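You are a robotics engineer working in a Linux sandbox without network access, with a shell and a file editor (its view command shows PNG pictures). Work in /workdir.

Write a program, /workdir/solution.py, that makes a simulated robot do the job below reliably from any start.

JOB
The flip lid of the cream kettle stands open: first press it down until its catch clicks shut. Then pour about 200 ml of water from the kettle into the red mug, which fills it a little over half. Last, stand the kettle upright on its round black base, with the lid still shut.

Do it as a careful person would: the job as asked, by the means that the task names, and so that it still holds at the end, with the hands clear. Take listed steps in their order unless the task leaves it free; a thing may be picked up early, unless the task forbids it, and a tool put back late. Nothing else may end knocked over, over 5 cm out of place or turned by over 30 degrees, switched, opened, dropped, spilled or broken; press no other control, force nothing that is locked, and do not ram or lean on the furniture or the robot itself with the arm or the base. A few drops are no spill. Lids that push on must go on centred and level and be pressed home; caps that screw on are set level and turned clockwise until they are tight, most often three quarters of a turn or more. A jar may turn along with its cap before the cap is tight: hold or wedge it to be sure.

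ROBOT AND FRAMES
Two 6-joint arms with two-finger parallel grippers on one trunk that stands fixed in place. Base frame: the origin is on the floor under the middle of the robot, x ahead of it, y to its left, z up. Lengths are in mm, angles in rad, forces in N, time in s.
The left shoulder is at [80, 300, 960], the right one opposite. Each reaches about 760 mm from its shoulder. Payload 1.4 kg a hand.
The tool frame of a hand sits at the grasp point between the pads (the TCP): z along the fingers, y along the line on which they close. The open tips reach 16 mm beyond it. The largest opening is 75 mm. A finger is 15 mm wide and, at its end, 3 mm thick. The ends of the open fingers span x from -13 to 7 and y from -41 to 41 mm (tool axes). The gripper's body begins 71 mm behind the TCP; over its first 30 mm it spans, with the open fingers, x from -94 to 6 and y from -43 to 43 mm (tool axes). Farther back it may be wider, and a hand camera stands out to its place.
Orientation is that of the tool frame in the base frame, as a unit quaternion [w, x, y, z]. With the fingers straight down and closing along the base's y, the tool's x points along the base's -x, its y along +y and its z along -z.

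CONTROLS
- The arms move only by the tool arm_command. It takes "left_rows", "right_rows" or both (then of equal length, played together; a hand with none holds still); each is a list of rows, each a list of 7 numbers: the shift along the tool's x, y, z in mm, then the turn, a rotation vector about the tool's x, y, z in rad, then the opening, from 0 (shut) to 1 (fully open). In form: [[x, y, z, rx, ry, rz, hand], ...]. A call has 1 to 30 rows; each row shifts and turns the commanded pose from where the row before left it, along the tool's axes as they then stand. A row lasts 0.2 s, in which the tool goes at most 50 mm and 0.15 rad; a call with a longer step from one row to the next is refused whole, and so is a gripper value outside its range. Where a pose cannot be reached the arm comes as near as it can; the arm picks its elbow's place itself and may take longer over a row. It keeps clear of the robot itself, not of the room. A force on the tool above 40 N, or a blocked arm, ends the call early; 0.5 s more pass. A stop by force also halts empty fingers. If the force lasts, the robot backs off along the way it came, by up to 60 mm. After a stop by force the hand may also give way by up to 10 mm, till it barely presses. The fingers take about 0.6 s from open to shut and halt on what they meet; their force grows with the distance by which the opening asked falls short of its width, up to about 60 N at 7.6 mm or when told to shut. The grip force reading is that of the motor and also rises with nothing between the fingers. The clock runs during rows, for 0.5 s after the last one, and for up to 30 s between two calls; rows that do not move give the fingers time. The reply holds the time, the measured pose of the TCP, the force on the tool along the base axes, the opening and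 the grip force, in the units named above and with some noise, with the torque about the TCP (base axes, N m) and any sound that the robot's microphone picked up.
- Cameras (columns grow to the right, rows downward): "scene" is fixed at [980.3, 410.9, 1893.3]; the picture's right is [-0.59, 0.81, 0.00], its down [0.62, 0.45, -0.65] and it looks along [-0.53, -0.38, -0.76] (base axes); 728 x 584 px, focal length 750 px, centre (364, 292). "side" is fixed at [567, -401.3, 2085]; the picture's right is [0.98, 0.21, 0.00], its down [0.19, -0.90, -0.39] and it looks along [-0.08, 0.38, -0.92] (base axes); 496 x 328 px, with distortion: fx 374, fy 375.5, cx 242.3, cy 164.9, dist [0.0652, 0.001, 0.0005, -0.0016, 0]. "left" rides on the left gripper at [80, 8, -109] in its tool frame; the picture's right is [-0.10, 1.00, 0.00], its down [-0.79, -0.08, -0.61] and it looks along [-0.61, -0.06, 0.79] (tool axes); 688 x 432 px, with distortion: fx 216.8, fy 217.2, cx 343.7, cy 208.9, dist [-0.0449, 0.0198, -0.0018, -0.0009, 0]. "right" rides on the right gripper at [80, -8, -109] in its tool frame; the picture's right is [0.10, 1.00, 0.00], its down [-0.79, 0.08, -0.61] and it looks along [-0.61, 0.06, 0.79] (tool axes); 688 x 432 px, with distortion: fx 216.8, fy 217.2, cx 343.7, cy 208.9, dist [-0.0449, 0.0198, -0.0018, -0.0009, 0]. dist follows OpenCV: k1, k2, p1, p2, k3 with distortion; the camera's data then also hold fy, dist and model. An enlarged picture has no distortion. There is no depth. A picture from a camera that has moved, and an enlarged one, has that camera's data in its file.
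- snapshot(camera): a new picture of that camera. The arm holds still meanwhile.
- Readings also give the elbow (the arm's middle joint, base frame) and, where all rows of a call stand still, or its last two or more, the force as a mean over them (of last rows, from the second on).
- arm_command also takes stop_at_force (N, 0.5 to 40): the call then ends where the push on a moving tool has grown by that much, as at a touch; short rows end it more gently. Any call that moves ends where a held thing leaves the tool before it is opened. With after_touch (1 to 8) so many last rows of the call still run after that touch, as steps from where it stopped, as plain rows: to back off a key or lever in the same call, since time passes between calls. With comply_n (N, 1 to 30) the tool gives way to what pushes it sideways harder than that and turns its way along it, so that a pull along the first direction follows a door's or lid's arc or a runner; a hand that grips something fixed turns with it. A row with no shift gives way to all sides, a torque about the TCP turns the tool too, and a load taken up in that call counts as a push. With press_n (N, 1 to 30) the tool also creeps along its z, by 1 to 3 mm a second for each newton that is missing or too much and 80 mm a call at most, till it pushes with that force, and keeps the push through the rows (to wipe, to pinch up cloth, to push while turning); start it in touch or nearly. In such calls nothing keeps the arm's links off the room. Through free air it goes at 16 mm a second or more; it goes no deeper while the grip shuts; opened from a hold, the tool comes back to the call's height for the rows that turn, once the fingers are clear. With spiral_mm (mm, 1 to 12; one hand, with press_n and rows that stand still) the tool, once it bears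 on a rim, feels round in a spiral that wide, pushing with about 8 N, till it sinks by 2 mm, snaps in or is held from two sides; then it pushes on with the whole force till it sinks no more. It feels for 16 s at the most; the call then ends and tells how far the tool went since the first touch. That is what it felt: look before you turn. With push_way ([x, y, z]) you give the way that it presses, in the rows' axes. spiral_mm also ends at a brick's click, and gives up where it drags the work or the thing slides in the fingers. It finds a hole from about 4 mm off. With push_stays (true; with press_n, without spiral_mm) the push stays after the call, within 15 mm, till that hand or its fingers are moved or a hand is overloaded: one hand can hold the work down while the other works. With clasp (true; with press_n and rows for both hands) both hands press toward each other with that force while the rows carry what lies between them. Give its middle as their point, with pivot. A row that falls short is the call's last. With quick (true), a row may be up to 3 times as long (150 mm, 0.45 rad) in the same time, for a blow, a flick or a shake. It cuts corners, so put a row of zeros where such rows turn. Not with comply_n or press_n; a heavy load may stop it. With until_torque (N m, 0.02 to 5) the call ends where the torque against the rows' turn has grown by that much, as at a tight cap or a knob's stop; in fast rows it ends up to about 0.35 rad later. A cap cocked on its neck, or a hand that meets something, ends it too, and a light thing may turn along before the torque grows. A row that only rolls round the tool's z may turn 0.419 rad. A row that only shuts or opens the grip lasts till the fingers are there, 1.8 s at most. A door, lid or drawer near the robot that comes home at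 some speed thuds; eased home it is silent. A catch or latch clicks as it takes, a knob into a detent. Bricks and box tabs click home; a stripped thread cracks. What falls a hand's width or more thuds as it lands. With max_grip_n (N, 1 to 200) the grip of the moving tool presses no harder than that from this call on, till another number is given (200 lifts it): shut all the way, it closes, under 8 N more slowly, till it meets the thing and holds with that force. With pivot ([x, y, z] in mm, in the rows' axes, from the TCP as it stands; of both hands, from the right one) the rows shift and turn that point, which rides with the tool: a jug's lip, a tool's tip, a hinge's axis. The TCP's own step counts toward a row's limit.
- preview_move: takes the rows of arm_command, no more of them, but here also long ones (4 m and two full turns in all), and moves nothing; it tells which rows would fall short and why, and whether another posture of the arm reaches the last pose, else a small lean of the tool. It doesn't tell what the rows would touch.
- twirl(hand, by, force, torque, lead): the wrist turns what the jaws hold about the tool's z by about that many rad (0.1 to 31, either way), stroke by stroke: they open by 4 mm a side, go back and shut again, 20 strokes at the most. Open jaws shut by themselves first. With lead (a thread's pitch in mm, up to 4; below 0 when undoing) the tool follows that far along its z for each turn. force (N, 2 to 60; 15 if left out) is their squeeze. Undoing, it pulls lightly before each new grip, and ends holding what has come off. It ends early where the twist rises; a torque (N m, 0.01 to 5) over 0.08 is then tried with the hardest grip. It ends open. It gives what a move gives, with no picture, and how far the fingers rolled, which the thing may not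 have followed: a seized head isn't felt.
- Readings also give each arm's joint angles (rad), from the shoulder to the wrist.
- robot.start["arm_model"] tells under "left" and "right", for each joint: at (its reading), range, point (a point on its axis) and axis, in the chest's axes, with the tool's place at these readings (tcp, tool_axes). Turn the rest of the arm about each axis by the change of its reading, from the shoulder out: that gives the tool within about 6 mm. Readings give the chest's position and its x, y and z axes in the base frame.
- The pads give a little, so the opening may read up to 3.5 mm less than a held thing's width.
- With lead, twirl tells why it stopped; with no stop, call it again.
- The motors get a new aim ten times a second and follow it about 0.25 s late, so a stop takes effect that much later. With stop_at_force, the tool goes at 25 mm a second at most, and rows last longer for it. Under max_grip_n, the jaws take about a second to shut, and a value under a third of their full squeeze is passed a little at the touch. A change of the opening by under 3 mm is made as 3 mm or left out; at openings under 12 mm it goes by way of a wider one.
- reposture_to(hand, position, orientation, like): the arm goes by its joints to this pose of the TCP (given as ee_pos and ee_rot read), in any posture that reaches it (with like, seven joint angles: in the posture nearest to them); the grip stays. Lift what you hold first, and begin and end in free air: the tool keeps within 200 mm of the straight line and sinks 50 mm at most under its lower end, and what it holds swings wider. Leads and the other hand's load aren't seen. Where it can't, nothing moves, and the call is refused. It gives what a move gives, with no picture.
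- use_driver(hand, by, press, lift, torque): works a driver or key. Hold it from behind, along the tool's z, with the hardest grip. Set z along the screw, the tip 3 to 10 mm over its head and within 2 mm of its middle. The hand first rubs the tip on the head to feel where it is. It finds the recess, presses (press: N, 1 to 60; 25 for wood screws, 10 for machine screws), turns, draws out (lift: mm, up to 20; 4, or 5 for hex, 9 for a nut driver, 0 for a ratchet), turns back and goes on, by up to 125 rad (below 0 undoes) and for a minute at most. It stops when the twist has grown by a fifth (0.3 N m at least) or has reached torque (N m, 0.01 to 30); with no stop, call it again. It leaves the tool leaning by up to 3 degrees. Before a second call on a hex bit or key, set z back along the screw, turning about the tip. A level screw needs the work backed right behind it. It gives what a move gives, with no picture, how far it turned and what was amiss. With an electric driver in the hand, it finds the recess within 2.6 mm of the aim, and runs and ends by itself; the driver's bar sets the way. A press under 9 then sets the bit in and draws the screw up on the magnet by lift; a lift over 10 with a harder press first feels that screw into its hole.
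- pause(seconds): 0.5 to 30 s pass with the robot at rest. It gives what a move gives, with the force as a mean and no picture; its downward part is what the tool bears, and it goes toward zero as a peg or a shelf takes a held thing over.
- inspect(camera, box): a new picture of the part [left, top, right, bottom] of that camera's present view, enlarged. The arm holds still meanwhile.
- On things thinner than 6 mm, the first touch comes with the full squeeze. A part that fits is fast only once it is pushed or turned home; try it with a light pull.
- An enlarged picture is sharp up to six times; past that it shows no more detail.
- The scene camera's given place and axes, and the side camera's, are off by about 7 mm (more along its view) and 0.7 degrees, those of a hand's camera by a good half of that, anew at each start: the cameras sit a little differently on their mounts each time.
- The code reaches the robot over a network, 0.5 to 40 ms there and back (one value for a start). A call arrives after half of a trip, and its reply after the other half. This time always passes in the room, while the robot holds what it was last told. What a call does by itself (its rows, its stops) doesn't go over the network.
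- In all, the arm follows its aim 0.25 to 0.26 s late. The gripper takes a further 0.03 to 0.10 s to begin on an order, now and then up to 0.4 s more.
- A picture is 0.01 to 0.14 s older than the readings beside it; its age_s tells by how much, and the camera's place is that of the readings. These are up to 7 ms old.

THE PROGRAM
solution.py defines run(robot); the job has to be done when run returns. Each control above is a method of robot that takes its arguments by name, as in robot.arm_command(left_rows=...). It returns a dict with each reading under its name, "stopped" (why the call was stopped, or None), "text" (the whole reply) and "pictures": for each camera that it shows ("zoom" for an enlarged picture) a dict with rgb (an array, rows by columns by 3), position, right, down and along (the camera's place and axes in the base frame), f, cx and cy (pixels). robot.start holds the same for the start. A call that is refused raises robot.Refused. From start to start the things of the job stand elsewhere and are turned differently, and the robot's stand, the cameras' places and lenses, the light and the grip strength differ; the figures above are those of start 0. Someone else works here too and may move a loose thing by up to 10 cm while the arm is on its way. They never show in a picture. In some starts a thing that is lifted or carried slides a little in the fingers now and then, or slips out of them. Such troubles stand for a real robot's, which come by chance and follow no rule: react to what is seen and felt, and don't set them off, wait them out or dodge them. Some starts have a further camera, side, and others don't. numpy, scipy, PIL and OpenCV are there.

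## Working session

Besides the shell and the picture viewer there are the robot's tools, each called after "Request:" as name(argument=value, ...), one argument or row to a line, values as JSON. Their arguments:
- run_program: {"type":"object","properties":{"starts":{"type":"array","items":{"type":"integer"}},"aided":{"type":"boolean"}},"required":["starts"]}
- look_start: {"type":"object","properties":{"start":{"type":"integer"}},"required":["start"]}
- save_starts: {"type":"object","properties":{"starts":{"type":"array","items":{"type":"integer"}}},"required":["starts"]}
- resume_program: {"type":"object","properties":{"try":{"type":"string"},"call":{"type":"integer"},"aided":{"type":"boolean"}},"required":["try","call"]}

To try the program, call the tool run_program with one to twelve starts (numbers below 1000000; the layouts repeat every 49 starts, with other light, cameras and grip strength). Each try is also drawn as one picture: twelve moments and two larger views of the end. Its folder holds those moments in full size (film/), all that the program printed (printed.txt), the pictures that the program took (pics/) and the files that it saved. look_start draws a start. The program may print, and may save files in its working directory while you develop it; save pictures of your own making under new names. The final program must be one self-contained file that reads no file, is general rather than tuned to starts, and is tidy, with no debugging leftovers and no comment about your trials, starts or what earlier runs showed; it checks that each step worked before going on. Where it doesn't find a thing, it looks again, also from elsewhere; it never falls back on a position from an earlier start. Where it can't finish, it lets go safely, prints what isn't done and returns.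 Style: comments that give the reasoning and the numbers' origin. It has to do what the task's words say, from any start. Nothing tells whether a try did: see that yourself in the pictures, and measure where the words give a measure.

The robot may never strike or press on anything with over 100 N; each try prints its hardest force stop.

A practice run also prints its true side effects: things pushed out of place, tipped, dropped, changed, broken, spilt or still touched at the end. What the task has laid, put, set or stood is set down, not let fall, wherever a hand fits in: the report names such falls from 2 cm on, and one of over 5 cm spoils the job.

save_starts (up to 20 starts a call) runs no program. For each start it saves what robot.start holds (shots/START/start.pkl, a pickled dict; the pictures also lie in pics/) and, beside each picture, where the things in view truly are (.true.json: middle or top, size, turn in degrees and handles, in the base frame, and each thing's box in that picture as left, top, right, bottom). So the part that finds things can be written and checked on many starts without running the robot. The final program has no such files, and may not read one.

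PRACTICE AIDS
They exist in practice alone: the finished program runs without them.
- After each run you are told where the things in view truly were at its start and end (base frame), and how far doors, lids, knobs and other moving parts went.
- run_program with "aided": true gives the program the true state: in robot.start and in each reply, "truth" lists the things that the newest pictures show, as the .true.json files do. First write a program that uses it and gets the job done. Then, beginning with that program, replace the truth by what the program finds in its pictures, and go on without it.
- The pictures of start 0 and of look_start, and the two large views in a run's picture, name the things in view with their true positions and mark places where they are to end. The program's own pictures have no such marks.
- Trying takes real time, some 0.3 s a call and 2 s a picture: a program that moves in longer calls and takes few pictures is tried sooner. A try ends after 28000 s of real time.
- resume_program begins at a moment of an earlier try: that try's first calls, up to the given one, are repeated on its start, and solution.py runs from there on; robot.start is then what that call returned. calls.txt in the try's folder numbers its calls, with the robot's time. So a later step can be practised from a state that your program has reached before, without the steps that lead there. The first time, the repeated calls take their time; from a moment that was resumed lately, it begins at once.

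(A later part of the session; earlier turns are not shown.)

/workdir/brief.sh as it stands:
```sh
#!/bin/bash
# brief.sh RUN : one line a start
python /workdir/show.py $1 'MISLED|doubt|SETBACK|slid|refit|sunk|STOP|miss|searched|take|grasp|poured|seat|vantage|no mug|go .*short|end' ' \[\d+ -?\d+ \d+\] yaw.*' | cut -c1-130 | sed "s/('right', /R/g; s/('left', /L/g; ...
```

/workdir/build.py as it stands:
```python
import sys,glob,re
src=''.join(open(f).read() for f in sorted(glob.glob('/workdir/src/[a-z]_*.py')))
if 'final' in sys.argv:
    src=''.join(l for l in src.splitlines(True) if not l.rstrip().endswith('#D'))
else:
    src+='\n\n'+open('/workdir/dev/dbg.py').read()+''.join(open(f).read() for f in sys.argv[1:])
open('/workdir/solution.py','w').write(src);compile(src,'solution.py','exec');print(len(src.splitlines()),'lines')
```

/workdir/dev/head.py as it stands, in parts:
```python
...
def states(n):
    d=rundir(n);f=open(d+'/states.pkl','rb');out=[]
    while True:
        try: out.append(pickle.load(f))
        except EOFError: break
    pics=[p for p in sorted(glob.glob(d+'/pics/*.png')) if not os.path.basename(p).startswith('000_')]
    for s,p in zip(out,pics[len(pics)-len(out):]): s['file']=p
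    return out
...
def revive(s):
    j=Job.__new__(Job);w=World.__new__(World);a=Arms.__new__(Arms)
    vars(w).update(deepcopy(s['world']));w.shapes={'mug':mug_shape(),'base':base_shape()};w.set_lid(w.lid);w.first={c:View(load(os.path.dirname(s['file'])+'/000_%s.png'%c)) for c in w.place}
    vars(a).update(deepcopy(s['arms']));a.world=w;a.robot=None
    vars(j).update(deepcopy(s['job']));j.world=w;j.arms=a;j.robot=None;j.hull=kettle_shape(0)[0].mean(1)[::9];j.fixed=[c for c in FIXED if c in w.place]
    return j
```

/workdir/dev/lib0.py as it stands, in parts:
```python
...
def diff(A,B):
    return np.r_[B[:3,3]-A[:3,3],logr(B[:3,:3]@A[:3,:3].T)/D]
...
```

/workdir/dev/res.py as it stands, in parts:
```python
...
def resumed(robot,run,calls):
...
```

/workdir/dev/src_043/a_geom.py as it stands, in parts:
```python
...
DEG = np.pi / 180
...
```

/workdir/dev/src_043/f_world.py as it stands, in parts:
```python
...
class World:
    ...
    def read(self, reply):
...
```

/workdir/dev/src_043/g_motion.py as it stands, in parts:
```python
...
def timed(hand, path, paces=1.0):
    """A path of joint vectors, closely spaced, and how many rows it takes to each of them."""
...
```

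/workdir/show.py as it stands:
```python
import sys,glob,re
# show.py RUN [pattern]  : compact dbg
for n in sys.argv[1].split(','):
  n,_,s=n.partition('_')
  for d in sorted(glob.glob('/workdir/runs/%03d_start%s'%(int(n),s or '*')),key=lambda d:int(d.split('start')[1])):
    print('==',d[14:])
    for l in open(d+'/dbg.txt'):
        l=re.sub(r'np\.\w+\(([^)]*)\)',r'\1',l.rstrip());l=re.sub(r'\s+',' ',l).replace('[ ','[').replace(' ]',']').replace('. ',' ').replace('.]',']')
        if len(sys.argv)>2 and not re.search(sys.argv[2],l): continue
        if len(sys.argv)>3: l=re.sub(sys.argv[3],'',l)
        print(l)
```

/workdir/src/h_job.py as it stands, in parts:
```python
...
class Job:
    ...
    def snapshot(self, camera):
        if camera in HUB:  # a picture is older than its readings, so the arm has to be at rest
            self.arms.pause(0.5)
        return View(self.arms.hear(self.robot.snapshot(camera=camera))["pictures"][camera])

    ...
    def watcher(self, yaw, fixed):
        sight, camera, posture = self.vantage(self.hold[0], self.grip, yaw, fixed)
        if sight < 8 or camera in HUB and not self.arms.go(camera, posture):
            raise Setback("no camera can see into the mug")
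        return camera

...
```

```bash
cd /workdir && cat src/f_world.py; cat src/b_arm.py
```

```text
# ---------------------------------------------------------------- what the robot believes

THINGS = ("kettle", "mug", "base")
FIXED = ("scene", "side")

# Standard deviations of what the robot doesn't know about itself. The cameras' follow from the
# robot's description (7 mm and 0.7 degrees in all, more along the view; a good half on a hand).
# Its 2 to 6 degrees at the fingers are split into a lasting offset and a play that changes with
# the posture.
ERRORS = {**{camera: [4, 4, 9] + [0.5 * DEG] * 3 for camera in FIXED},
          **{hand: [2.2, 2.2, 5] + [0.3 * DEG] * 3 for hand in HUB},
          **{hand + " offset": np.array([1.4, 1.5, 1.5, 2.2, 2.4, 3]) * DEG for hand in HUB},
          **{hand + " play": np.array([0.2, 0.3, 0.3, 0.4, 0.4, 0.5]) * DEG for hand in HUB}}
DROOP = np.array([0, -1.3, 1.1, 0.3, 0, 0]) * DEG  # the mean of the joints' offsets
BLOCK = {name: slice(6 * i, 6 * i + 6) for i, name in enumerate((*ERRORS, *THINGS))}
CELLS = np.mgrid[240:901:10.0, -700:701:10.0, BENCH:BENCH + 1].T[0]  # the bench in 10 mm squares


class World:
    """A Kalman filter over the cameras' and the joints' errors and the poses of the things."""

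    def __init__(self, start):
        self.x = np.zeros(6 * len(BLOCK))
        self.spread = np.zeros((len(self.x),) * 2)
        for name, deviations in ERRORS.items():
            self.loosen(name, deviations)
        self.at, self.joints, self.width = {}, {}, {}
        self.read(start)
        self.first = {camera: View(picture) for camera, picture in start["pictures"].items()}
        # A fixed camera's place is kept in the base frame, a hand camera's in its tool frame.
        self.place = {camera: pose(view.axes.T, view.eye) for camera, view in self.first.items()}
        for hand in HUB:
            self.place[hand] = inverse(tool_at(hand, self.joints[hand])) @ self.place[hand]
            self.x[BLOCK[hand + " offset"]] = DROOP
        self.shapes = {"mug": mug_shape(), "base": base_shape()}
        self.set_lid(LID_OPEN)
        self.bare = np.zeros(CELLS.shape[:2])  # for each square: the looks for, less those against

    def set_lid(self, angle):
        self.lid, self.shapes["kettle"] = angle, kettle_shape(angle)

    def read(self, reply):
        for hand, sign in (("left", 1), ("right", -1)):
            a = reply[hand + "_joint angles"]
            q = np.array([-sign * a[0], a[1], a[3], a[4], sign * (a[5] - np.pi / 2), -sign * a[6]])
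            # The play of one posture says less about another the farther they are apart.
            kept, play = np.exp(-norm(q - self.joints.get(hand, q)) / 1.5), BLOCK[hand + " play"]
            self.x[play] *= kept
            self.spread[play] *= kept
            self.spread[:, play] *= kept
            self.loosen(hand + " play", np.sqrt(1 - kept ** 2) * ERRORS[hand + " play"])
            self.joints[hand], self.width[hand] = q, reply[hand + "_grip_width"]

    def loosen(self, name, deviations):
        self.spread[BLOCK[name], BLOCK[name]] += np.diag(np.square(deviations))

    def stand(self, name, at, doubt=25.0):
        """Take it that a thing stands about there: upright, unless it is perched on the base."""
        apart = np.inf
        if name == "kettle" and "base" in self.at:
            apart = norm((at - self.at["base"])[:2, 3])
        self.at[name] = standing(*at[:2, 3], yaw_of(at), BENCH + SEAT * (apart < 150))
        self.spread[BLOCK[name]] = self.spread[:, BLOCK[name]] = 0
        rise, turning = 8 if 8 < apart < 150 else 1, doubt * (name != "base")
        self.loosen(name, [doubt, doubt, rise, *np.array([rise, rise, turning]) * 0.3 * DEG])

    def supposing(self, joints=(), **poses):
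        """A copy of the world, with some arms and things elsewhere."""
        other = copy(self)
        other.at, other.joints = dict(self.at, **poses), dict(self.joints, **dict(joints))
        return other

    def offset(self, hand, x=None):
        """True joint angles less the read ones."""
        x = self.x if x is None else x
        return x[BLOCK[hand + " offset"]] + x[BLOCK[hand + " play"]]

    def tool(self, hand, x=None):
        return tool_at(hand, self.joints[hand] + self.offset(hand, x))

    def balls(self, hand):
        return arm_balls(hand, self.joints[hand] + self.offset(hand), self.width[hand] / 75)

    def camera(self, name, x):
        """Where a camera truly is."""
        error = x[BLOCK[name]]
        place = self.place[name] @ pose(turn(error[3:]), error[:3])
        return self.tool(name, x) @ place if name in HUB else place

    def given(self, camera):
        """Where the robot says that a camera is."""
        mount = tool_at(camera, self.joints[camera]) if camera in HUB else np.eye(4)
        return mount @ self.place[camera]

    def onto(self, camera, x=None):
        """The pose that takes a true place to where it appears in this camera's pictures."""
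        return self.given(camera) @ inverse(self.camera(camera, self.x if x is None else x))

    def slopes(self, posed):
        """How a pose that is a function of the state changes with each part of it."""
        now, slopes = posed(self.x), np.zeros((6, len(self.x)))
        for i in np.flatnonzero(np.diag(self.spread)):
            x = self.x.copy()
            x[i] += 1e-4
            slopes[:, i] = step_between(now, posed(x)) / 1e-4
        return slopes

    def ride(self, hand, grip, doubt=1.2):
        """The held kettle has gone along with the hand's camera, and shares its errors."""
        self.at["kettle"] = self.tool(hand) @ inverse(grip)
        seen = inverse(self.camera(hand, self.x)) @ self.at["kettle"]
        rows = np.eye(len(self.x))
        rows[BLOCK["kettle"]] = self.slopes(lambda x: self.camera(hand, x) @ seen)
        self.spread = rows @ self.spread @ rows.T
        self.loosen("kettle", np.repeat([doubt, doubt * 0.5 * DEG], 3))

    def unhidden(self, eye, points, name, margin=2):
        """Which points of a thing neither an arm nor another thing hides from the eye."""
        back = unit(eye - points)
        free = np.ones(len(points), bool)
        for hand in HUB:
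            centres, radii = self.balls(hand)
            if norm(centres[CAMERA] - eye) < 40:  # its own camera: only the gripper is in front
                centres, radii = centres[:CAMERA - 2], radii[:CAMERA - 2]
            to = centres - points[:, None]
            along = np.clip((to * back[:, None]).sum(2), 0, norm(eye - points)[:, None])
            free &= (norm(to - along[..., None] * back[:, None]) > radii + margin).all(1)
        reach = np.minimum(np.arange(5, 520, 12.0), norm(eye - points)[:, None])
        rays = points[:, None] + reach[..., None] * back[:, None]
        for other in {"kettle", "mug"} & set(self.at) - {name}:
            free &= self.gap(other, rays).min(1) > margin
        return free

    def visible(self, camera, view, name):
        back = inverse(self.onto(camera))
        return lambda points: self.unhidden(apply(back, view.eye), apply(back, points), name)

    def gap(self, name, points):
        local = apply(inverse(self.at[name]), points)
        if name == "kettle":
            return kettle_gap(local, self.lid)
        return mug_gap(local) if name == "mug" else can_gap(local, 90, 25)

    def match(self, view, shape, appears, visible):
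        """Fit a shape whose apparent pose is a function of the state.

        Gives what fit() tells of the outline, the surprise (chi squared) and the new state."""
        expected, slopes = appears(self.x), self.slopes(appears)
        # What no number of edge points averages out: 0.6 mm, 0.3 degrees, and along the view the
        # depth that a third of a pixel on the shape's size would feign.
        ahead, size = expected[:3, 3] - view.eye, np.ptp(shape[0], axis=(0, 1)).mean() / 2
        deep = ahead * np.hypot(0.3, view.grain(expected[:3, 3]) / 3) / size
        spread = slopes @ self.spread @ slopes.T + np.diag(np.repeat([0.6, 0.3 * DEG], 3) ** 2)
        spread[:3, :3] += np.outer(deep, deep)
        at, after, shown, quality = fit(view, shape, expected, spread, visible)
        step, gain = step_between(expected, at), self.spread @ slopes.T @ np.linalg.inv(spread)
        state = self.x + gain @ step, self.spread - gain @ (spread - after) @ gain.T
        return shown, quality, step @ np.linalg.solve(spread, step), state

    def match_thing(self, camera, view, name):
        return self.match(view, self.shapes[name],
                          lambda x: self.onto(camera, x) @ nudged(self.at[name], x[BLOCK[name]]),
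                          self.visible(camera, view, name))

    def adopt(self, state):
        self.x, self.spread = state[0], (state[1] + state[1].T) / 2
        for name in self.at:
            self.at[name] = nudged(self.at[name], self.x[BLOCK[name]])
            self.x[BLOCK[name]] = 0

    def see_fingers(self, hand, view):
        """The open fingers show how the camera sits on the hand."""
        back = inverse(tool_at(hand, self.joints[hand]))
        _, quality, surprise, state = self.match(
            view, fingers_shape(self.width[hand]),
            lambda x: self.onto(hand, x) @ self.tool(hand, x),
            lambda points: (apply(back, points)[:, [0, 2]] > -40).all(1))
        if quality > 0.55 and surprise < 20:
            self.adopt(state)

    def see(self, camera, view, name):
        """Whether a thing is where it is believed to be; None if this picture can't tell."""
        shown, quality, surprise, state = self.match_thing(camera, view, name)
        self.last = shown.sum(), quality, surprise  #D
        if shown.sum() < 45:  # under 180 mm of outline
            return None
        if quality < 0.5 or surprise > 30:
            return False
        self.adopt(state)
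        return True

    def best_guess(self, views, name, guesses, suppose, will_do=np.inf):
        """Fit a thing from each guess that suppose() takes up, in one picture after the other.

        False if none of them fits. A quality that will do ends the search."""
        before = best = self.at, self.x, self.spread
        most = 0
        for guess in guesses:
            self.at, self.x, self.spread = map(copy, before)
            suppose(guess)
            shown, hits = np.zeros(0, bool), 0
            for camera, view in views.items():
                more, quality, _, state = self.match_thing(camera, view, name)
                shown, hits = np.r_[shown, more], hits + quality * more.sum()
                if quality > 0.4:
                    self.adopt(state)
            quality = hits / max(shown.sum(), 1)
            merit, enough = quality ** 2 * shown.mean(), shown.mean() > 0.35 or shown.sum() > 100
            if enough and quality > 0.58 and merit > most:
                most, best = merit, (self.at, self.x, self.spread)
                if quality > will_do:
                    break
        self.at, self.x, self.spread = best
        return most > 0

    def refit(self, camera, view, name):
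        """Fit a standing thing afresh, in case it was nudged or an earlier fit misled about it
        or about the arm that carries the camera."""
        def doubt(at):
            self.stand(name, at, 12)
            if camera in HUB:
                self.loosen(camera + " offset", ERRORS[camera + " offset"] / 2)

        return self.best_guess({camera: view}, name, [self.at[name]], doubt)

    def search(self, camera, view, name, everywhere):
        """Look for a standing thing round its last place, or all over the bench."""
        middles = list(product((425, 715), (-435, -145, 145, 435)))
        if name in self.at and not everywhere:
            middles = [self.at[name][:2, 3]]
        guesses = search_bench(view, self.shapes[name], self.visible(camera, view, name),
                               self.onto(camera), middles)
        return self.best_guess({camera: view}, name, guesses, lambda at: self.stand(name, at))

    def search_hand(self, views, hold, grip):
        """Look for a kettle that has slid in the fingers. It goes down its bar and outward along
        the finger's sloping back, and swings in under the hand."""
        (hand, side), outward = hold, unit(grip[:3, 2] * [1, 1, 0])
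        grips = [pose(turn(side * swing * DEG * np.array([1, 0, 1])),
                      BAR + slide * (UP - 0.45 * outward)) @ shift(*-BAR) @ grip
                 for swing in (6, 15, -3, 26, 37) for slide in (8, 24, 40, -8)]
        return self.best_guess(views, "kettle", grips, lambda g: self.ride(hand, g, 6), 0.72)

    def lid_stands(self, camera, view):
        """Whether the picture has edges where the open lid would stand out above the kettle."""
        at = self.onto(camera) @ self.at["kettle"]
        points, normals, signs = outline_at(view, kettle_shape(LID_OPEN), at, 4)
        high = apply(inverse(at), points)[:, 2] > 225  # above the shut lid's knob
        high &= self.visible(camera, view, "kettle")(points)
        offset, clear = nearest_edges(view, points, normals, signs, 6, 1.2)
        hits = ((clear > 0.6) & (np.abs(offset) < 2))[high & ~np.isnan(clear)]
        self.last = len(hits), hits.sum()  #D
        return hits.sum() > max(0.45 * len(hits), 15)

    def see_bench(self, camera, view):
        """Note which squares have the colour that the bench has round the things."""
        colours = view.sample(apply(self.onto(camera), CELLS))
        steep = unit(view.eye - CELLS)[..., 2] > 0.4
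        index = np.flatnonzero(steep & ~np.isnan(colours[..., 0]))
        cells, colours = CELLS.reshape(-1, 3)[index], colours.reshape(-1, 3)[index]
        apart = np.min([self.gap(name, cells) for name in self.at], 0)
        shown = self.unhidden(view.eye, cells, None, 15) & (apart > 15)
        if (shown & (apart < 100)).sum() > 150:
            change = colours - np.median(colours[shown & (apart < 100)], 0)
            odd = (change > [0.5, 0.12, 0.17]) | (change < [-0.8, -0.12, -0.17])  # shadows pass
            self.bare.flat[index] += shown * np.where(odd.any(1), -1, 1)
        self.bare[self.gap("kettle", CELLS) < 15] = 9

    def litter_near(self, points, radius):
        """How many squares round each point are taken; twenty unseen ones count as one."""
        disc = cv2.getStructuringElement(cv2.MORPH_ELLIPSE, (2 * round(radius / 10) + 1,) * 2)
        counts = cv2.filter2D((self.bare < 0) + (self.bare == 0) / 20, -1, disc.astype(float))
        i = np.round((np.nan_to_num(points[..., :2]) - CELLS[0, 0, :2]) / 10).astype(int)
        i = i.clip(0, np.array(counts.shape[::-1]) - 1)
        return counts[i[..., 1], i[..., 0]]

# ---------------------------------------------------------------- the arms
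# Link lengths and ranges are those of the robot's arm_model. The joints are, in order:
# swing, shoulder, elbow, wrist pitch, wrist yaw, roll.

HUB = {"left": np.array([60.0, 300, 960]), "right": np.array([60.0, -300, 960])}
OTHER = {"left": "right", "right": "left"}
LOW = np.array([-2.0, -1.536, 0.3, -1.536, -1.536, -2.059])  # the elbow is straight at 0.24
HIGH = np.array([2.0, 2.059, 3.054, 1.536, 1.536, 2.059])
STIFFNESS = np.array([80.0, 80, 80, 10, 10, 10])  # N m per rad: a load bends each joint by this
UP = np.array([0.0, 0, 1])


def chain(hand, q):
    """Tool poses, joint points and joint axes for any array of joint vectors."""
    q = np.moveaxis(np.asarray(q, float), -1, 0)[..., None]
    out = np.cos(q[0]) * [1, 0, 0] + np.sin(q[0]) * [0, 1, 0]
    side = np.cos(q[0]) * [0, 1, 0] - np.sin(q[0]) * [1, 0, 0]

    def pitched(angle):
        return out * np.cos(angle) - UP * np.sin(angle), out * np.sin(angle) + UP * np.cos(angle)

    shoulder = HUB[hand] + 20 * out
    elbow = shoulder + 264 * pitched(q[1])[1]
    ahead, above = pitched(q[1] + q[2] - np.pi / 2)
    wrist = elbow + 245 * ahead + 60 * above
    ahead, above = pitched(q[1] + q[2] + q[3] - np.pi / 2)
    cross = wrist + 73.9 * ahead
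    z = ahead * np.cos(q[4]) + side * np.sin(q[4])
    level = side * np.cos(q[4]) - ahead * np.sin(q[4])
    y = level * np.cos(q[5]) + above * np.sin(q[5])
    x = level * np.sin(q[5]) - above * np.cos(q[5])
    tool = np.zeros(x.shape[:-1] + (4, 4))
    tool[..., :3, :] = np.stack([x, y, z, cross + 43.7 * x + 166.5 * z], -1)
    tool[..., 3, 3] = 1
    points = np.stack([HUB[hand] + 0 * out, shoulder, elbow, wrist, cross, cross], -2)
    return tool, points, np.stack([UP + 0 * out, side, side, side, above, z], -2)


def tool_at(hand, q):
    return chain(hand, q)[0]


def joints_for(hand, tool):
    """Joint vectors for any array of tool poses, with NaN where the arm is too short."""
    x, y, z, tcp = np.moveaxis(np.asarray(tool)[..., :3, :], -1, 0)
    cross = tcp - 43.7 * x - 166.5 * z - HUB[hand]
    swing = np.arctan2(cross[..., 1], cross[..., 0])
    out = unit(cross * [1, 1, 0])
    pitch = np.arctan2(-z[..., 2], (z * out).sum(-1))
    yaw = np.arcsin(np.clip((z * np.cross(UP, out)).sum(-1), -1, 1))
    above = out * np.sin(pitch)[..., None] + UP * np.cos(pitch)[..., None]
    roll = np.arctan2((y * above).sum(-1), -(x * above).sum(-1))
    far = norm(cross[..., :2]) - 20 - 73.9 * np.cos(pitch)
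    high = cross[..., 2] + 73.9 * np.sin(pitch)
    upper, fore = 264, np.hypot(245, 60)
    cosine = (far ** 2 + high ** 2 - upper ** 2 - fore ** 2) / (2 * upper * fore)
    bend = np.arccos(np.where(np.abs(cosine) <= 1, cosine, np.nan))
    shoulder = np.arctan2(far, high) - np.arctan2(fore * np.sin(bend), upper + fore * cosine)
    elbow = bend + np.arctan2(60, 245)
    return np.stack([swing, shoulder, elbow, pitch - shoulder - elbow + np.pi / 2, yaw, roll], -1)


def slack(q):
    """How far (rad) the tightest joint is from its limit; negative where out of reach.

    A nearly straight elbow has little length left to give: 120 mm of that count as 1 rad."""
    spare = 516 * (1 - np.cos((q[..., 2] - 0.24) / 2)) / 120
    return np.nan_to_num(np.minimum(np.minimum(q - LOW, HIGH - q).min(-1), spare), nan=-9)


def sag(hand, q, point, weight):
    """The angles by which a weight (N) that hangs at a point bends the joints."""
    _, points, axes = chain(hand, q)
    levers = (np.asarray(point)[..., None, :] - points) / 1000
    return (axes * np.cross(levers, -weight * UP)).sum(-1) / STIFFNESS


def aim(heading, pitch, roll=0.0):
    """Tool axes with the fingers along a heading, pitched down; unrolled, the camera is below."""
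    return rz(heading) @ ry(pitch) @ rx(roll) @ np.array([[0, 0, 1.0], [0, 1, 0], [-1, 0, 0]])


def camera_mount(hand):
    """The hand camera's right, down and view axes and its place, in the tool frame."""
    s = 1 if hand == "left" else -1
    along = unit(np.array([-0.61, -0.061 * s, 0.79]))
    right = unit(np.array([-0.1 * s, 1, 0]))
    return pose(np.column_stack([right, np.cross(along, right), along]), (80, 8 * s, -109))


def in_picture(points):
    """For points in a hand camera's frame: whether they lie in the half that the fingers leave."""
    x, y, z = np.moveaxis(points, -1, 0)
    return (np.abs(x) < 1.4 * z) & (y > -0.85 * z) & (y < np.abs(x) - 0.25 * z)


# Balls (x, y, z, radius; tool frame) that cover one shut finger, and the rest of the hand.
FINGER = np.array([[0, 2, 8, 10], [-10, 5, -14, 17], [-12, 10, -45, 22], [-45, 10, -45, 20],
                   [-76, 12, -62, 20]], float)
PALM = np.array([[-20, 22, -86, 28], [-20, -22, -86, 28], [-68, 22, -86, 28], [-68, -22, -86, 28],
                 [-44, 0, -125, 33], [-44, 0, -166, 42], [15, 0, -114, 14], [48, 0, -114, 14],
                 [87, 0, -110, 18]], float)
FINGERS, CAMERA = slice(0, 2 * len(FINGER)), 2 * len(FINGER) + len(PALM) - 1


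def arm_balls(hand, q, opening):
    """Centres and radii of the balls round the fingers, the hand and the links."""
    tool, points, axes = chain(hand, q)
    finger = FINGER + [0, 37.5 * opening, 0, 0]
    own = np.vstack([finger, finger * [1, -1, 1, 1], PALM])
    centres = own[:, :3] @ np.swapaxes(tool[..., :3, :3], -1, -2) + tool[..., None, :3, 3]
    shoulder, elbow, wrist, cross = (points[..., [i], :] for i in (1, 2, 3, 4))
    motor = cross + 50 * axes[..., [4], :]  # that of the wrist's yaw stands out by 85 mm
    t = np.linspace(0, 1, 6)[:, None]
    links = [motor, wrist + t * (elbow - wrist), elbow + t[1:] * (shoulder - elbow)]
    return np.concatenate([centres] + links, -2), np.r_[own[:, 3], np.full(12, 48.0)]
```

```bash
cd /workdir && ls runs/047_start132 | head -20; sed -n 76,84p runs/047_start132/calls.txt | cut -c1-1500; cat dev/dbg.py; cat dev/res.py; cat dev/x.py
```

```text
calls.txt
dbg.txt
film
film.png
log.pkl
pics
printed.txt
solution.py
states.pkl
76 99.9 s pause
77 100.9 s pause
78 100.9 s snapshot
79 100.9 s snapshot
80 101.0 s snapshot
81 108.0 s arm_command
82 109.0 s pause
83 114.0 s arm_command
84 120.5 s arm_command
import json,pickle,time as _time
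exec(open('/workdir/dev/truthlib.py').read())
class _Wrap:
    def __init__(s,r): s.r=r;s.start=r.start;s.Refused=r.Refused;dbg.truth={};s.note(r.start)
    def note(s,o):
        if 'clock' in o: dbg.clock=o['clock']
        if 'truth' in o:
            try: dbg.truth.update(true_things(o));dbg.raw=o['truth']
            except Exception as e: pass
        if 'heard' in o.get('text',''): dbg('heard:',o['text'].split('heard')[-1][:60].replace('\n',' '))
        return o
    def __getattr__(s,n):
        def f(**k):
            if n in('snapshot','inspect'): dbg.keep(n,k)
            dbg.calls+=1;return s.note(getattr(s.r,n)(**k))
        return f
class _Dbg:
    clock=0;calls=0;truth={};LOG=[];quiet=False;f=None
    job=None;npic=0
    def wrap(s,r): s.LOG=[];s.f=open('dbg.txt','w');s.sf=open('states.pkl','wb');s.calls=s.npic=0;s.job=None;return _Wrap(r)
    def keep(s,n,k):
        j=s.job
        pickle.dump(dict(calls=s.calls,pic=s.npic,kind=n,camera=k['camera'],clock=s.clock,truth=dict(s.truth),world={a:b for a,b in vars(j.world).items() if a not in('shapes','first')},arms={a:b for a,b in vars(j.arms).items() if a not in('robot','world')},job={a:b for a,b in vars(j).items() if a not in('robot','world','arms','hull')}),s.sf);s.sf.flush();s.npic+=1
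    def __call__(s,*a): print('%d %.0fs'%(s.calls,s.clock),*a,file=s.f,flush=True)
    def see(s,c,n,found,w):
        if found is False and n in w.at: s('  miss',c,n,np.array(w.last).round(2))
    def state(s,tag,job,goal=None):
        w=job.world;K=w.at['kettle'];o=kdesc(K)
        if 'kettle' in s.truth:
            o+=' err %s'%pdiff(s.truth['kettle'],K)
            if tag.startswith('pour') and 'mug' in s.truth: o+=' lip %s'%(apply(s.truth['kettle'],LIP)-s.truth['mug'][:3,3]-[0,0,95]).round()
        if goal is not None: o+=' off %s'%pdiff(goal,K)
        if job.hold: o+=' grip %s'%pdiff(on_handle(job.hold[1]),job.grip)
        s(tag,o)
        s.LOG.append(dict(tag=tag,calls=s.calls,at=dict(w.at),truth=dict(s.truth),q=dict(w.joints),cmd=dict(job.arms.command),x=w.x.copy(),hold=job.hold,grip=job.grip,goal=goal,place=w.place));pickle.dump(s.LOG,open('log.pkl','wb'))
    def load(s,tag,job,goal):
        h=job.hold[0];w=job.world;q=w.joints[h];K=w.tool(h)@inverse(job.grip)
        s('   dq',((q-job.arms.command[h])/DEG).round(1),'model',(sag(h,q,(K@MASS_CENTRE)[:3],FULL_WEIGHT-job.water/100)/DEG).round(1),'q',(q/DEG).round())
    def zoom(s,job,cam):
        v=job.snapshot(cam) if cam in HUB else View(job.robot.start['pictures'][cam]);P=apply(job.world.onto(cam)@job.world.at['mug'],[0,0,80]);u=v.project(P);r=60/v.grain(P)
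        job.robot.inspect(camera=cam,box=[int(x) for x in np.r_[np.clip(u-r,0,v.size-9),np.clip(u+r,9,v.size)]])
dbg=_Dbg()

import copy as _copy
def resumed(robot,run,calls):
    import glob
    n,_,s=run.partition('_');d=glob.glob('/workdir/runs/%03d_start%s'%(int(n),s or '*'))[0];f=open(d+'/states.pkl','rb')
    while True:
        s=pickle.load(f)
        if s['calls']==calls: break
    robot=dbg.wrap(robot);dbg.calls=calls;dbg.truth=s['truth']
    robot.start=pickle.load(open('/workdir/shots/%s/start.pkl'%d.split('start')[1],'rb'))
    j=Job(robot);vars(j.world).update(s['world']);j.world.set_lid(j.world.lid);vars(j.arms).update(s['arms']);vars(j).update(s['job']);dbg.job=j
    return j
def run(robot):
    print(robot.start['text'])
    for _ in range(2):
        o=robot.pause(seconds=1);print(o['right_joint angles'],o['left_joint angles'])
    robot.snapshot(camera='scene');robot.snapshot(camera='side');robot.snapshot(camera='left')
```

```bash
cd /workdir && ./brief.sh 47 2>&1 | cut -c1-220 | head -80; cat src/d_vision.py | sed -n 175,232p
```

```text
== 047_start122|vantage 15 left|take R-1) x R-20, 40)|take R-1) 0.98 False|w 20.6 slid -3|vantage 17 left|poured left 198 198|seat [138.2 349.4 -114.9]|seat [6.3 2.4 2.1]|seated? [5.7 0.2 0.6] lean 0.3 True|seat [1.3 0.4
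== 047_start123|vantage 15 left|take R-1) x L-75, 45)|take R-1) 1.00 False|w 20.5 slid -4|vantage 17 left|poured left 199 200|seat [178.3 438 -113.3]|take L1) 0.58 False|w 20.5 slid -0|seat [64.3 310.7 16.4]|STOP left st
== 047_start124|vantage 11 left|take R1) x R-25, 105)|take R1) 1.00 False|go right spread 0.3 short 0 [[30.0, 112.0], [32.0, 44.0]]|w 20.2 slid -6|vantage 18 scene|poured scene 197 198|seat [221.1 629.4 -112.3]|seat [-1.
== 047_start125|vantage 13 left|take R-1) x R-25, 75)|take R-1) 1.00 False|w 20.4 slid -4|vantage 15 left|poured left 199 194|seat [116.2 373.7 -108.9]|take L-1) 1.00 False|go right spread 0.3 short 0 [[31.0, 36.0], [394
== 047_start126|vantage 13 left|take R-1) x R-25, 105)|take R-1) 0.99 False|go right spread 0.3 short 0 [[38.0, 115.0], [32.0, 45.0]]|w 20.5 slid -3|vantage 15 left|poured left 200 200|seat [83.3 368.9 -103.9]|seat [0.7 
== 047_start127|vantage 18 left|take R-1) x R70, -90)|take R-1) -0.05 R35, -55)|take R-1) 1.00 False|w 20.2 slid -5|vantage 18 left|poured left 204 201|seat [379.2 305.1 -117.7]|take L-1) 1.00 False|go right spread 0.3 s
== 047_start128|vantage 8 left|take R1) x R65, -95)|take R1) 1.00 False|go right spread 0.6 short -0 [[35.0, 104.0], [32.0, 45.0]]|w 20.3 slid -1|vantage 18 left|poured left 201 200|seat [390.8 591.4 -114.3]|take L1) 1.0
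== 047_start129|vantage 18 scene|take R-1) 1.00 False|w 20.4 slid -3|vantage 18 scene|poured scene 197 195|seat [394.2 277.4 -117.9]|take L1) 0.75 False|w 20.4 slid -6|seat [189.9 119.3 15.9]|doubt False [False, False]|s
== 047_start130|vantage 18 scene|take R-1) x L-15, -40)|take R-1) 0.97 False|w 20.3 slid -4|vantage 17 scene|poured scene 204 204|seat [304.4 364.6 -116.8]|take L-1) 1.00 False|w 20.3 slid -2|seat [92.4 253.8 16]|seat [6
== 047_start131|vantage 18 left|take R-1) x R65, -85)|take R-1) -0.44 R35, -55)|take R-1) 1.00 False|w 20.1 slid -4|doubt False [False, False]|searched right kettle True|slid 11|SETBACK the kettle has slid in the fingers
== 047_start132|vantage 15 left|take R-1) x R65, -55)|take R-1) x R50, -35)|take R-1) 0.99 False|w 20.2 slid -2|vantage 18 left|STOP left stopped in row 20 (left hand): the arm was blocked; the commanded pose is the meas
== 047_start133|miss left base [63 0.4 7.78]|vantage 18 scene|take R-1) x R65, -80)|take R-1) -2.31 R35, -30)|take R-1) 1.00 False|w 20.3 slid -4|vantage 18 scene|poured scene 201 201|seat [259.8 373.8 -117.4]|seat [-1.7
    fit.last = dict(P=points[shown], off=np.where(hits, 0, 9)[shown], w=clear[shown], miss=miss[shown], N=normals[shown], signs=signs[shown])  #D
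    return at, after, shown, hits.sum() / max(shown.sum(), 1)


def search_bench(view, shape, visible, onto, middles):
    """The three likeliest poses of a shape that stands within 145 mm of one of the middles.

    onto is the pose that takes the true bench to where it appears to this camera."""
    def matches(x, y, yaw, shifts, spacing, width, counts):
        at = onto @ standing(x, y, yaw)
        points, normals, signs = outline_at(view, shape, at, spacing)
        moved = points + (shifts @ onto[:3, :2].T)[:, None]
        return (contrast(view, moved, normals, signs, width) * counts(points)).sum(1)

    square = np.mgrid[-144:145:8.0, -144:145:8.0].reshape(2, -1).T
    spots = np.vstack([square + middle for middle in middles])
    score = np.concatenate([np.max([matches(*middle, yaw, square, 14, 7, lambda points: 1)
                                    for yaw in np.arange(8) * 45 * DEG], 0) for middle in middles])
    around, found = np.mgrid[-20:21:4.0, -20:21:4.0].reshape(2, -1).T, []
    for _ in range(5):
        spot = spots[score.argmax()]
        score[norm(spots - spot) < 40] = -np.inf
        for yaw in np.arange(30) * 12 * DEG:
            match = matches(*spot, yaw, around, 8, 4, visible)
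            found.append((match.max(), standing(*spot + around[match.argmax()], yaw)))
    return [at for _, at in sorted(found, key=lambda entry: -entry[0])[:3]]


# ---------------------------------------------------------------- the water in the mug

DEPTHS = np.arange(4, 80, 0.5)  # over the mug's floor
ML_PER_MM = np.pi * MUG_BORE ** 2 / 1000


def far_wall(mug, eye):
    """Rows of points, one for each of DEPTHS, on the inner wall that faces the eye, and which of
    them show through the mug's mouth."""
    eye = apply(inverse(mug), eye)
    wall = lathe([(MUG_BORE, MUG_FLOOR + depth) for depth in DEPTHS],
                 np.arctan2(-eye[1], -eye[0]) + np.linspace(-60, 60, 25) * DEG)
    mouth = wall + (eye - wall) * (MUG_HEIGHT - wall[..., 2:]) / (eye[2] - wall[..., 2:])
    return apply(mug, wall), norm(mouth[..., :2]) < MUG_BORE - 2


def water_in(view, wall, shown):
    """The water in ml; 0 where its edge doesn't show.

    Its edge is the highest step to a bluer colour, 0.1 to 0.2 high where the dry wall has 0.02;
    a lamp's glare on the water makes others below it. A median along the wall leaves out the
    stream and the spout."""
    blue = np.ma.masked_invalid(np.where(shown, view.sample(wall)[..., 2], np.nan))
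    fall = blue[:-6] - blue[6:]
    step = np.ma.median(fall, axis=1).filled(0) * (fall.count(1) >= 7)
    edges = np.flatnonzero(step >= max(0.04, 0.3 * step.max()))
    if not len(edges):
        return 0.0
    step[:max(edges[-1] - 10, 0)] = 0
    return ML_PER_MM * DEPTHS[3:-3][step > step.max() / 2].mean()
```

```bash
cd /workdir && cat dev/head.py; grep -n "" runs/047_start132/dbg.txt | sed -n 1,40p | cut -c1-260; grep -h STOP runs/0[2-4]*/dbg.txt | cut -c1-230 | head -40
```

```text
import json,glob,sys,time,pickle,os
for _f in sorted(glob.glob('/workdir/src/[a-z]_*.py')): exec(open(_f).read())
sys.path.insert(0,'/workdir');from mont import mont
exec(open('/workdir/dev/truthlib.py').read())
def load(f):
    p=json.load(open(f[:-4]+'.json'));p['rgb']=cv2.imread(f)[...,::-1].copy();return p
def start(s): return pickle.load(open(f'/workdir/shots/{s}/start.pkl','rb'))
def start_truth(s):
    from dev.layouts import layouts
    global _L
    if '_L' not in globals(): _L=layouts()
    return {k:standing(*v) for k,v in _L[s].items()}
def draw(pic,r,scale=1):
    view=View(pic);im=cv2.resize(pic['rgb'][...,::-1].copy(),None,fx=scale,fy=scale)
    for u,o,w in zip(view.project(r['P'])*scale,r['off'],r['w']):
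        if np.abs(u).max()<5000: cv2.circle(im,tuple(int(v) for v in u),1,(0,255,0) if o<1 else (255,0,255),-1)
    return im
ALL=lambda P:np.ones(P.shape[:-1],bool)

class _D:
    truth={}
    def __call__(s,*a): print(*a)
    def __getattr__(s,n): return lambda *a,**k:None
dbg=_D()
def rundir(n): n,_,s=str(n).partition('_');return sorted(glob.glob('/workdir/runs/%03d_start%s'%(int(n),s or '*')))[0]
def states(n):
    d=rundir(n);f=open(d+'/states.pkl','rb');out=[]
    while True:
        try: out.append(pickle.load(f))
        except EOFError: break
    pics=[p for p in sorted(glob.glob(d+'/pics/*.png')) if not os.path.basename(p).startswith('000_')]
    for s,p in zip(out,pics[len(pics)-len(out):]): s['file']=p
    return out
from copy import deepcopy
def revive(s):
    j=Job.__new__(Job);w=World.__new__(World);a=Arms.__new__(Arms)
    vars(w).update(deepcopy(s['world']));w.shapes={'mug':mug_shape(),'base':base_shape()};w.set_lid(w.lid);w.first={c:View(load(os.path.dirname(s['file'])+'/000_%s.png'%c)) for c in w.place}
    vars(a).update(deepcopy(s['arms']));a.world=w;a.robot=None
    vars(j).update(deepcopy(s['job']));j.world=w;j.arms=a;j.robot=None;j.hull=kettle_shape(0)[0].mean(1)[::9];j.fixed=[c for c in FIXED if c in w.place]
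    return j
1:4 20s found [582.  78. 929.] yaw -95.6 tilt -0.2 side -0.1
2:4 20s lid plan 115 right True [0.87 0.5  0.  ] [ 0.43 -0.75 -0.5 ]
3:8 26s approach ['base', 'kettle'] [582.  74. 929.] yaw -95.5 tilt -0.2 side -0.1
4:10 32s heard: : click
5:13 35s swept click=True [582.  74. 930.] yaw -95.5 tilt -0.0 side 0.0
6:14 35s lid edges 47 1
7:15 35s pour 0.114 150.0
8:15 35s vantage 15 left
9:16 35s take ('right', -1) now -36.16 ('right', 65, -55)
10:21 42s approach ['kettle'] [585.  74. 930.] yaw -95.6 tilt -0.6 side -0.2
11:27 47s pinch w 22.0 [585.  74. 930.] yaw -95.6 tilt -0.6 side -0.2
12:33 55s spun [583.  75. 930.] yaw -148.9 tilt -0.2 side -0.2
13:34 55s take ('right', -1) now -36.16 ('right', 50, -35)
14:39 61s approach ['kettle'] [583.  75. 930.] yaw -148.7 tilt -0.2 side -0.3
15:47 68s pinch w 22.0 [583.  75. 930.] yaw -148.7 tilt -0.2 side -0.3
16:53 75s spun [580.  74. 930.] yaw 179.4 tilt -0.1 side 0.1
17:54 75s take ('right', -1) now 0.99 False
18:58 82s approach ['kettle'] [580.  74. 930.] yaw 179.3 tilt -0.1 side 0.1
19:73 92s grasp w 20.2 slid -2 [578.  74. 930.] yaw 179.1 tilt -0.0 side 0.1 grip [-1.3 -4.7  1.2 -0.2 -0.6 -0.5]
20:74 92s pour 0.139 152.0
21:76 100s    dq [ 0.2  4.   2.8  7.6 -2.5 -0.9] model [ 0.   3.1  3.1  7.4 -2.3 -1.2] q [ 1.  0. 91. 12. 70. 58.]
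22:80 101s carried [ 372. -120. 1078.] yaw 152.0 tilt 65.0 side 0.6 off [ 5.9  1.3 -6.5 -0.5  0.3 -0. ] grip [-1.4 -3.6  0.3 -0.2 -0.9 -0.3]
23:80 101s pour 0.121 152.0
24:80 101s vantage 18 left
25:81 108s STOP left stopped in row 20 (left hand): the arm was blocked; the commanded pose is now the measured one stopped in row 20 (left hand): the arm was blocked; the commanded pose is now the measured one [ 0.1 -1.4  1.1 -1.3  0.6 -0.4]
26:81 108s SETBACK no camera can see into the mug
27:82 109s set down 43 [1.] [0.8]
28:85 122s    dq [ 0.3 -1.5  0.6  4.8 -3.7  4.1] model [0.  4.2 3.1 7.  3.4 7.6] q [ 52.  29.  90. -12. -39.  17.]
29:89 123s carried [496. -28. 930.] yaw 101.0 tilt 0.4 side 1.3 off [-13.8 -17.8   0.2   0.1   1.3  -4. ] grip [-1.3 -3.3  0.3  0.1 -1.3 -0.9]
30:93 127s   miss scene kettle [323.     0.3   17.13]
31:93 127s refit False
32:93 127s searched scene kettle True [474. -16.]
33:95 133s fingers clear by -4
34:99 137s fingers clear by -6
35:101 138s   miss scene kettle [338.     0.65  41.97]
36:101 138s refit True
37:103 141s   miss right mug [71.    0.49  0.96]
38:103 141s refit True
39:103 141s fingers clear by -1
40:104 143s let go [437.  -2. 930.] yaw 146.6 tilt -0.2 side -0.1
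134 107s STOP right stopped in row 1 (right hand): the held thing left the tool; the commanded pose is now the measured one stopped in row 1 (right hand): the held thing left the tool; the commanded pose is now the measured one [-
72 88s STOP right stopped in row 11 (right hand): the held thing left the tool; the commanded pose is now the measured one stopped in row 11 (right hand): the held thing left the tool; the commanded pose is now the measured one [-
127 145s STOP right stopped in row 10 (right hand): the held thing left the tool; the commanded pose is now the measured one stopped in row 10 (right hand): the held thing left the tool; the commanded pose is now the measured one 
88 118s STOP right stopped in row 30 (right hand): the held thing left the tool; the commanded pose is now the measured one stopped in row 30 (right hand): the held thing left the tool; the commanded pose is now the measured one [
59 78s STOP right stopped in row 13 (right hand): the held thing left the tool; the commanded pose is now the measured one stopped in row 13 (right hand): the held thing left the tool; the commanded pose is now the measured one [ 
243 204s STOP left stopped in row 30 (left hand): the arm was blocked; the commanded pose is now the measured one stopped in row 30 (left hand): the arm was blocked; the commanded pose is now the measured one [-1.3 -3.2 -2.  -8.3 
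62 102s STOP right stopped in row 26 (right hand): the held thing left the tool; the commanded pose is now the measured one stopped in row 26 (right hand): the held thing left the tool; the commanded pose is now the measured one [
224 188s STOP left stopped in row 16 (left hand): the held thing left the tool; the commanded pose is now the measured one stopped in row 16 (left hand): the held thing left the tool; the commanded pose is now the measured one [-2
228 208s STOP left stopped in row 30 (left hand): the arm was blocked; the commanded pose is now the measured one stopped in row 30 (left hand): the arm was blocked; the commanded pose is now the measured one [ -0.5  -5.2  -3.5 -1
81 108s STOP left stopped in row 20 (left hand): the arm was blocked; the commanded pose is now the measured one stopped in row 20 (left hand): the arm was blocked; the commanded pose is now the measured one [ 0.1 -1.4  1.1 -1.3  
```

```bash
cd /workdir && cat > dev/p132.py <<'EOF'
exec(open('/workdir/dev/head.py').read())
S=states('47_132')
s=[s for s in S if s['calls']==79][-1]
print([ (x['calls'],x['camera']) for x in S if 70<x['calls']<90])
j=revive(s)
class R:
    def arm_command(s,**k): raise SystemExit
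def play(hand,path,paces=1.0,opening=None):
    fine,rows=timed(hand,[j.arms.command[hand],*path],paces)
    marks=np.linspace(0,rows[-1],int(np.ceil(rows[-1]))+1)
    Q=np.transpose([np.interp(marks,rows,q) for q in fine.T])
    print(len(Q)-1);print(np.diff(Q,axis=0).round(2));print(Q[-1].round(2));return True
j.arms.play=play
j.watcher(152*DEG,j.fixed)
EOF
python dev/p132.py
```

```text
[(72, 'right'), (73, 'scene'), (77, 'right'), (78, 'scene'), (79, 'side'), (86, 'right'), (87, 'scene'), (88, 'side')]
vantage 18 left
20
[[-0.02  0.06 -0.04 -0.03 -0.04  0.08]
 [-0.02  0.06 -0.04 -0.03 -0.04  0.08]
 [-0.02  0.06 -0.04 -0.03 -0.04  0.08]
 [-0.02  0.06 -0.04 -0.03 -0.04  0.08]
 [-0.02  0.06 -0.04 -0.03 -0.04  0.08]
 [-0.02  0.06 -0.04 -0.03 -0.04  0.08]
 [-0.02  0.06 -0.04 -0.03 -0.04  0.08]
 [-0.02  0.06 -0.04 -0.03 -0.04  0.08]
 [-0.02  0.06 -0.04 -0.03 -0.04  0.08]
 [-0.02  0.06 -0.04 -0.03 -0.04  0.08]
 [-0.02  0.06 -0.04 -0.03 -0.04  0.08]
 [-0.02  0.06 -0.04 -0.03 -0.04  0.08]
 [-0.02  0.06 -0.04 -0.03 -0.04  0.08]
 [-0.02  0.06 -0.04 -0.03 -0.04  0.08]
 [-0.02  0.06 -0.04 -0.03 -0.04  0.08]
 [-0.02  0.06 -0.04 -0.03 -0.04  0.08]
 [-0.02  0.06 -0.04 -0.03 -0.04  0.08]
 [-0.02  0.06 -0.04 -0.03 -0.04  0.08]
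 [-0.02  0.06 -0.04 -0.03 -0.04  0.08]
 [-0.02  0.06 -0.04 -0.03 -0.04  0.08]]
[-0.42  0.64  0.48  0.39 -0.84  1.64]
```

Request:
save_starts(
  starts=[132],
)

```text
shots/132: start.pkl, pics/000_scene.true.json, pics/000_right.true.json, pics/000_left.true.json, pics/000_side.true.json
```

```bash
cd /workdir && cat > dev/x.py <<'EOF'
def run(robot):
    j=resumed(robot,'47_132',79)
    j.robot.snapshot(camera='side') if 0 else 0
    a=j.arms;h='left'
    goal=np.array([-0.42,0.64,0.48,0.39,-0.84,1.64])
    s=a.command[h]
    rb=j.robot
    oc=rb.arm_command
    class W:
        def __getattr__(s,n):
            def f(**k):
                o=getattr(rb,n)(**k)
                print(n,len(k.get('left_rows',[])),o['stopped'],np.round(o['left_joint angles'],2),np.round(o['right_joint angles'],2),o['left_ft_force'],o['right_ft_force'])
                print('   ',o['text'].split('\n')[-1][:200])
                return o
            return f
    a.robot=W()
    for f in (0.7,0.8,0.9,0.95,1.0,0.5,1.0):
        print(f,a.play(h,[s+f*(goal-s)],0.8),((j.world.joints[h]-(s+f*(goal-s)))/DEG).round(1))
EOF
python build.py dev/res.py dev/x.py
```

```text
1894 lines
```

Request:
resume_program(
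  try="047_start132",
  call=80,
)

```text
start 132: the program ran to its end; ended at 113 s after 7 calls; force stops 0; side effects: kettle tipped; kettle is still touched; picture: runs/050_start132/film.png
truly, at the start (base frame, mm): kettle lid middle [580.0, 16.0, 1186.0], turned to 81.8 degrees (shut 0.0, open 82.0); kettle middle [582.0, 38.0, 1028.0], turned -96.0 degrees; mug middle [538.0, -232.0, 977.0], turned -162.0 degrees; kettle base middle [545.0, 323.0, 941.0], turned 3.0 degrees; kettle switch middle [483.0, 24.0, 952.0], turned to 0.0 degrees (shut 0.0, open 14.0); assembly bench third drawer middle [556.0, 300.0, 762.0], slid to 0.0 (shut 0.0, open 379.0); bench sponge middle [650.0, -350.0, 945.0]
truly, at the end (base frame, mm): kettle lid middle [524.0, -218.0, 1098.0], turned to -0.0 degrees (shut 0.0, open 82.0); kettle middle [435.0, -163.0, 1096.0], turned 125.0 degrees; mug middle [538.0, -232.0, 977.0], turned -162.0 degrees; kettle base middle [545.0, 323.0, 941.0], turned 3.0 degrees; kettle switch middle [417.0, -40.0, 1086.0], turned to -0.0 degrees (shut 0.0, open 14.0); cartridge fuse middle [710.0, -110.0, 941.0], turned -100.0 degrees; cartridge fuse middle [710.0, -210.0, 941.0], turned -74.0 degrees; bench sponge middle [650.0, -350.0, 945.0]; cartridge fuse middle [710.0, -310.0, 941.0], turned -106.0 degrees; drilling jig clamp middle [918.0, -80.0, 983.0], turned to -0.0 degrees (shut 0.0, open 90.0)
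truly, parts that move: kettle lid turns from 0 (shut) to 82 (open) degrees: 81.8 at the start, -0 to 81.8 on the way, -0 at the end; kettle switch turns from 0 (shut) to 14 (open) degrees: 0 at the start, 0 to 0 on the way, -0 at the end; assembly bench third drawer slides from 0 (shut) to 379 (open) mm: 0 at the start, 0 to 0 on the way, 0 at the end; drilling jig clamp turns from 0 (shut) to 90 (open) degrees: -0 at the start, -0 to -0 on the way, -0 at the end; drilling jig wing screw turns from 0 (shut) to 1440 (open) degrees: 0 at the start, 0 to 0 on the way, 0 at the end; assembly bench fourth drawer slides from 0 (shut) to 379 (open) mm: 0 at the start, 0 to 0 on the way, 0 at the end
arm_command 14 None [ 0.3   0.3   0.    0.73  0.57  1.   -1.15] [0.02 0.   0.   1.59 0.21 0.35 1.01] [-6.8, 3.4, -9.4] [5.2, 0.8, -8.6]
    chest axes: [[1.0, 0.0, -0.0002], [0.0, 1.0, 0.0001], [0.0002, -0.0001, 1.0]]
0.7 True [-0.1 -0.2  0.4  0.1  0.8 -0.1]
arm_command 2 None [ 0.33  0.4   0.    0.66  0.51  0.9  -1.31] [0.02 0.   0.   1.59 0.21 0.35 1.01] [-4.1, 1.9, -4.6] [5.7, 0.0, -9.5]
    chest axes: [[1.0, 0.0, -0.0002], [0.0, 1.0, 0.0001], [0.0002, -0.0001, 1.0]]
0.8 True [ 0.2 -0.6  0.9 -0.2  0.2 -0.3]
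arm_command 2 None [ 0.38  0.51  0.    0.58  0.44  0.82 -1.48] [0.02 0.   0.   1.59 0.21 0.35 1.01] [-7.9, 2.8, -9.5] [5.1, 0.7, -10.0]
    chest axes: [[1.0, 0.0, -0.0002], [0.0, 1.0, 0.0], [0.0002, 0.0, 1.0]]
0.9 True [ 0.2 -1.   1.2 -0.5  0.5 -0.1]
arm_command 1 None [ 0.4   0.56  0.    0.54  0.4   0.78 -1.55] [0.02 0.   0.   1.59 0.21 0.35 1.01] [-7.1, 3.8, -6.2] [5.5, 0.3, -8.4]
    chest axes: [[1.0, 0.0, -0.0002], [0.0, 1.0, 0.0001], [0.0002, -0.0001, 1.0]]
0.95 True [ 0.1 -1.4  1.  -1.   0.2 -0.5]
arm_command 1 None [ 0.42  0.62  0.    0.52  0.37  0.74 -1.64] [0.02 0.   0.   1.59 0.21 0.35 1.01] [-7.5, 4.7, -8.6] [5.2, -0.3, -8.9]
    chest axes: [[1.0, 0.0, -0.0003], [0.0, 1.0, 0.0001], [0.0003, -0.0001, 1.0]]
1.0 True [ 0.1 -1.1  2.4 -1.   0.5 -0.3]
arm_command 10 None [ 0.22  0.08  0.    0.87  0.72  1.15 -0.83] [0.02 0.   0.   1.59 0.21 0.35 1.01] [4.0, -2.0, 8.1] [4.5, -0.5, -11.1]
    chest axes: [[1.0, 0.0, -0.0002], [0.0, 1.0, 0.0001], [0.0002, -0.0001, 1.0]]
0.5 True [-0.7  0.6 -1.2  1.4 -0.2  0.5]
arm_command 10 stopped in row 10 (left hand): the arm was blocked; the commanded pose is now the measured one [ 0.42  0.62  0.    0.53  0.36  0.74 -1.63] [0.02 0.05 0.   1.64 0.32 0.4  0.97] [-3.5, 1.7, -3.3] [-0.3, -0.9, -11.7]
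    stopped in row 10 (left hand): the arm was blocked; the commanded pose is now the measured one
1.0 False [-0.1 -1.4  2.9 -1.4  0.8 -0.3]
```

```bash
cd /workdir && cat > dev/x.py <<'EOF'
def run(robot):
    j=resumed(robot,'47_132',79)
    a=j.arms;h='left'
    goal=np.array([-0.42,0.64,0.48,0.39,-0.84,1.64])
    s=a.command[h]
    rb=j.robot
    still=[0]
    class W:
        def __getattr__(s,n):
            def f(**k):
                if still[0]: k['left_rows']=k['left_rows']+[[0,0,0,0,0,0,1.0]]*still[0]
                o=getattr(rb,n)(**k)
                print('   ',len(k.get('left_rows',[])),(o['stopped'] or '')[:40],np.round(o['left_joint angles'],2),np.round(o['right_joint angles'],2),o['left_ft_force'],o['clock'])
                return o
            return f
    a.robot=W()
    mid=s+0.5*(goal-s)
    for tag,g,pace,st in (('elbow .8',goal+[0,-.15,.32,-.15,0,0],0.8,0),('elbow .65',goal+[0,-.08,.17,-.08,0,0],0.8,0),('still',goal,0.8,1),('slow',goal,0.4,0),('elbow .56',goal+[0,-.04,.08,-.04,0,0],0.8,0),('plain',goal,0.8,0)):
        still[0]=0;a.play(h,[mid],0.8);still[0]=st
        print(tag,a.play(h,[g],pace),((j.world.joints[h]-g)/DEG).round(1))
EOF
python build.py dev/res.py dev/x.py
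```

```text
1895 lines
```

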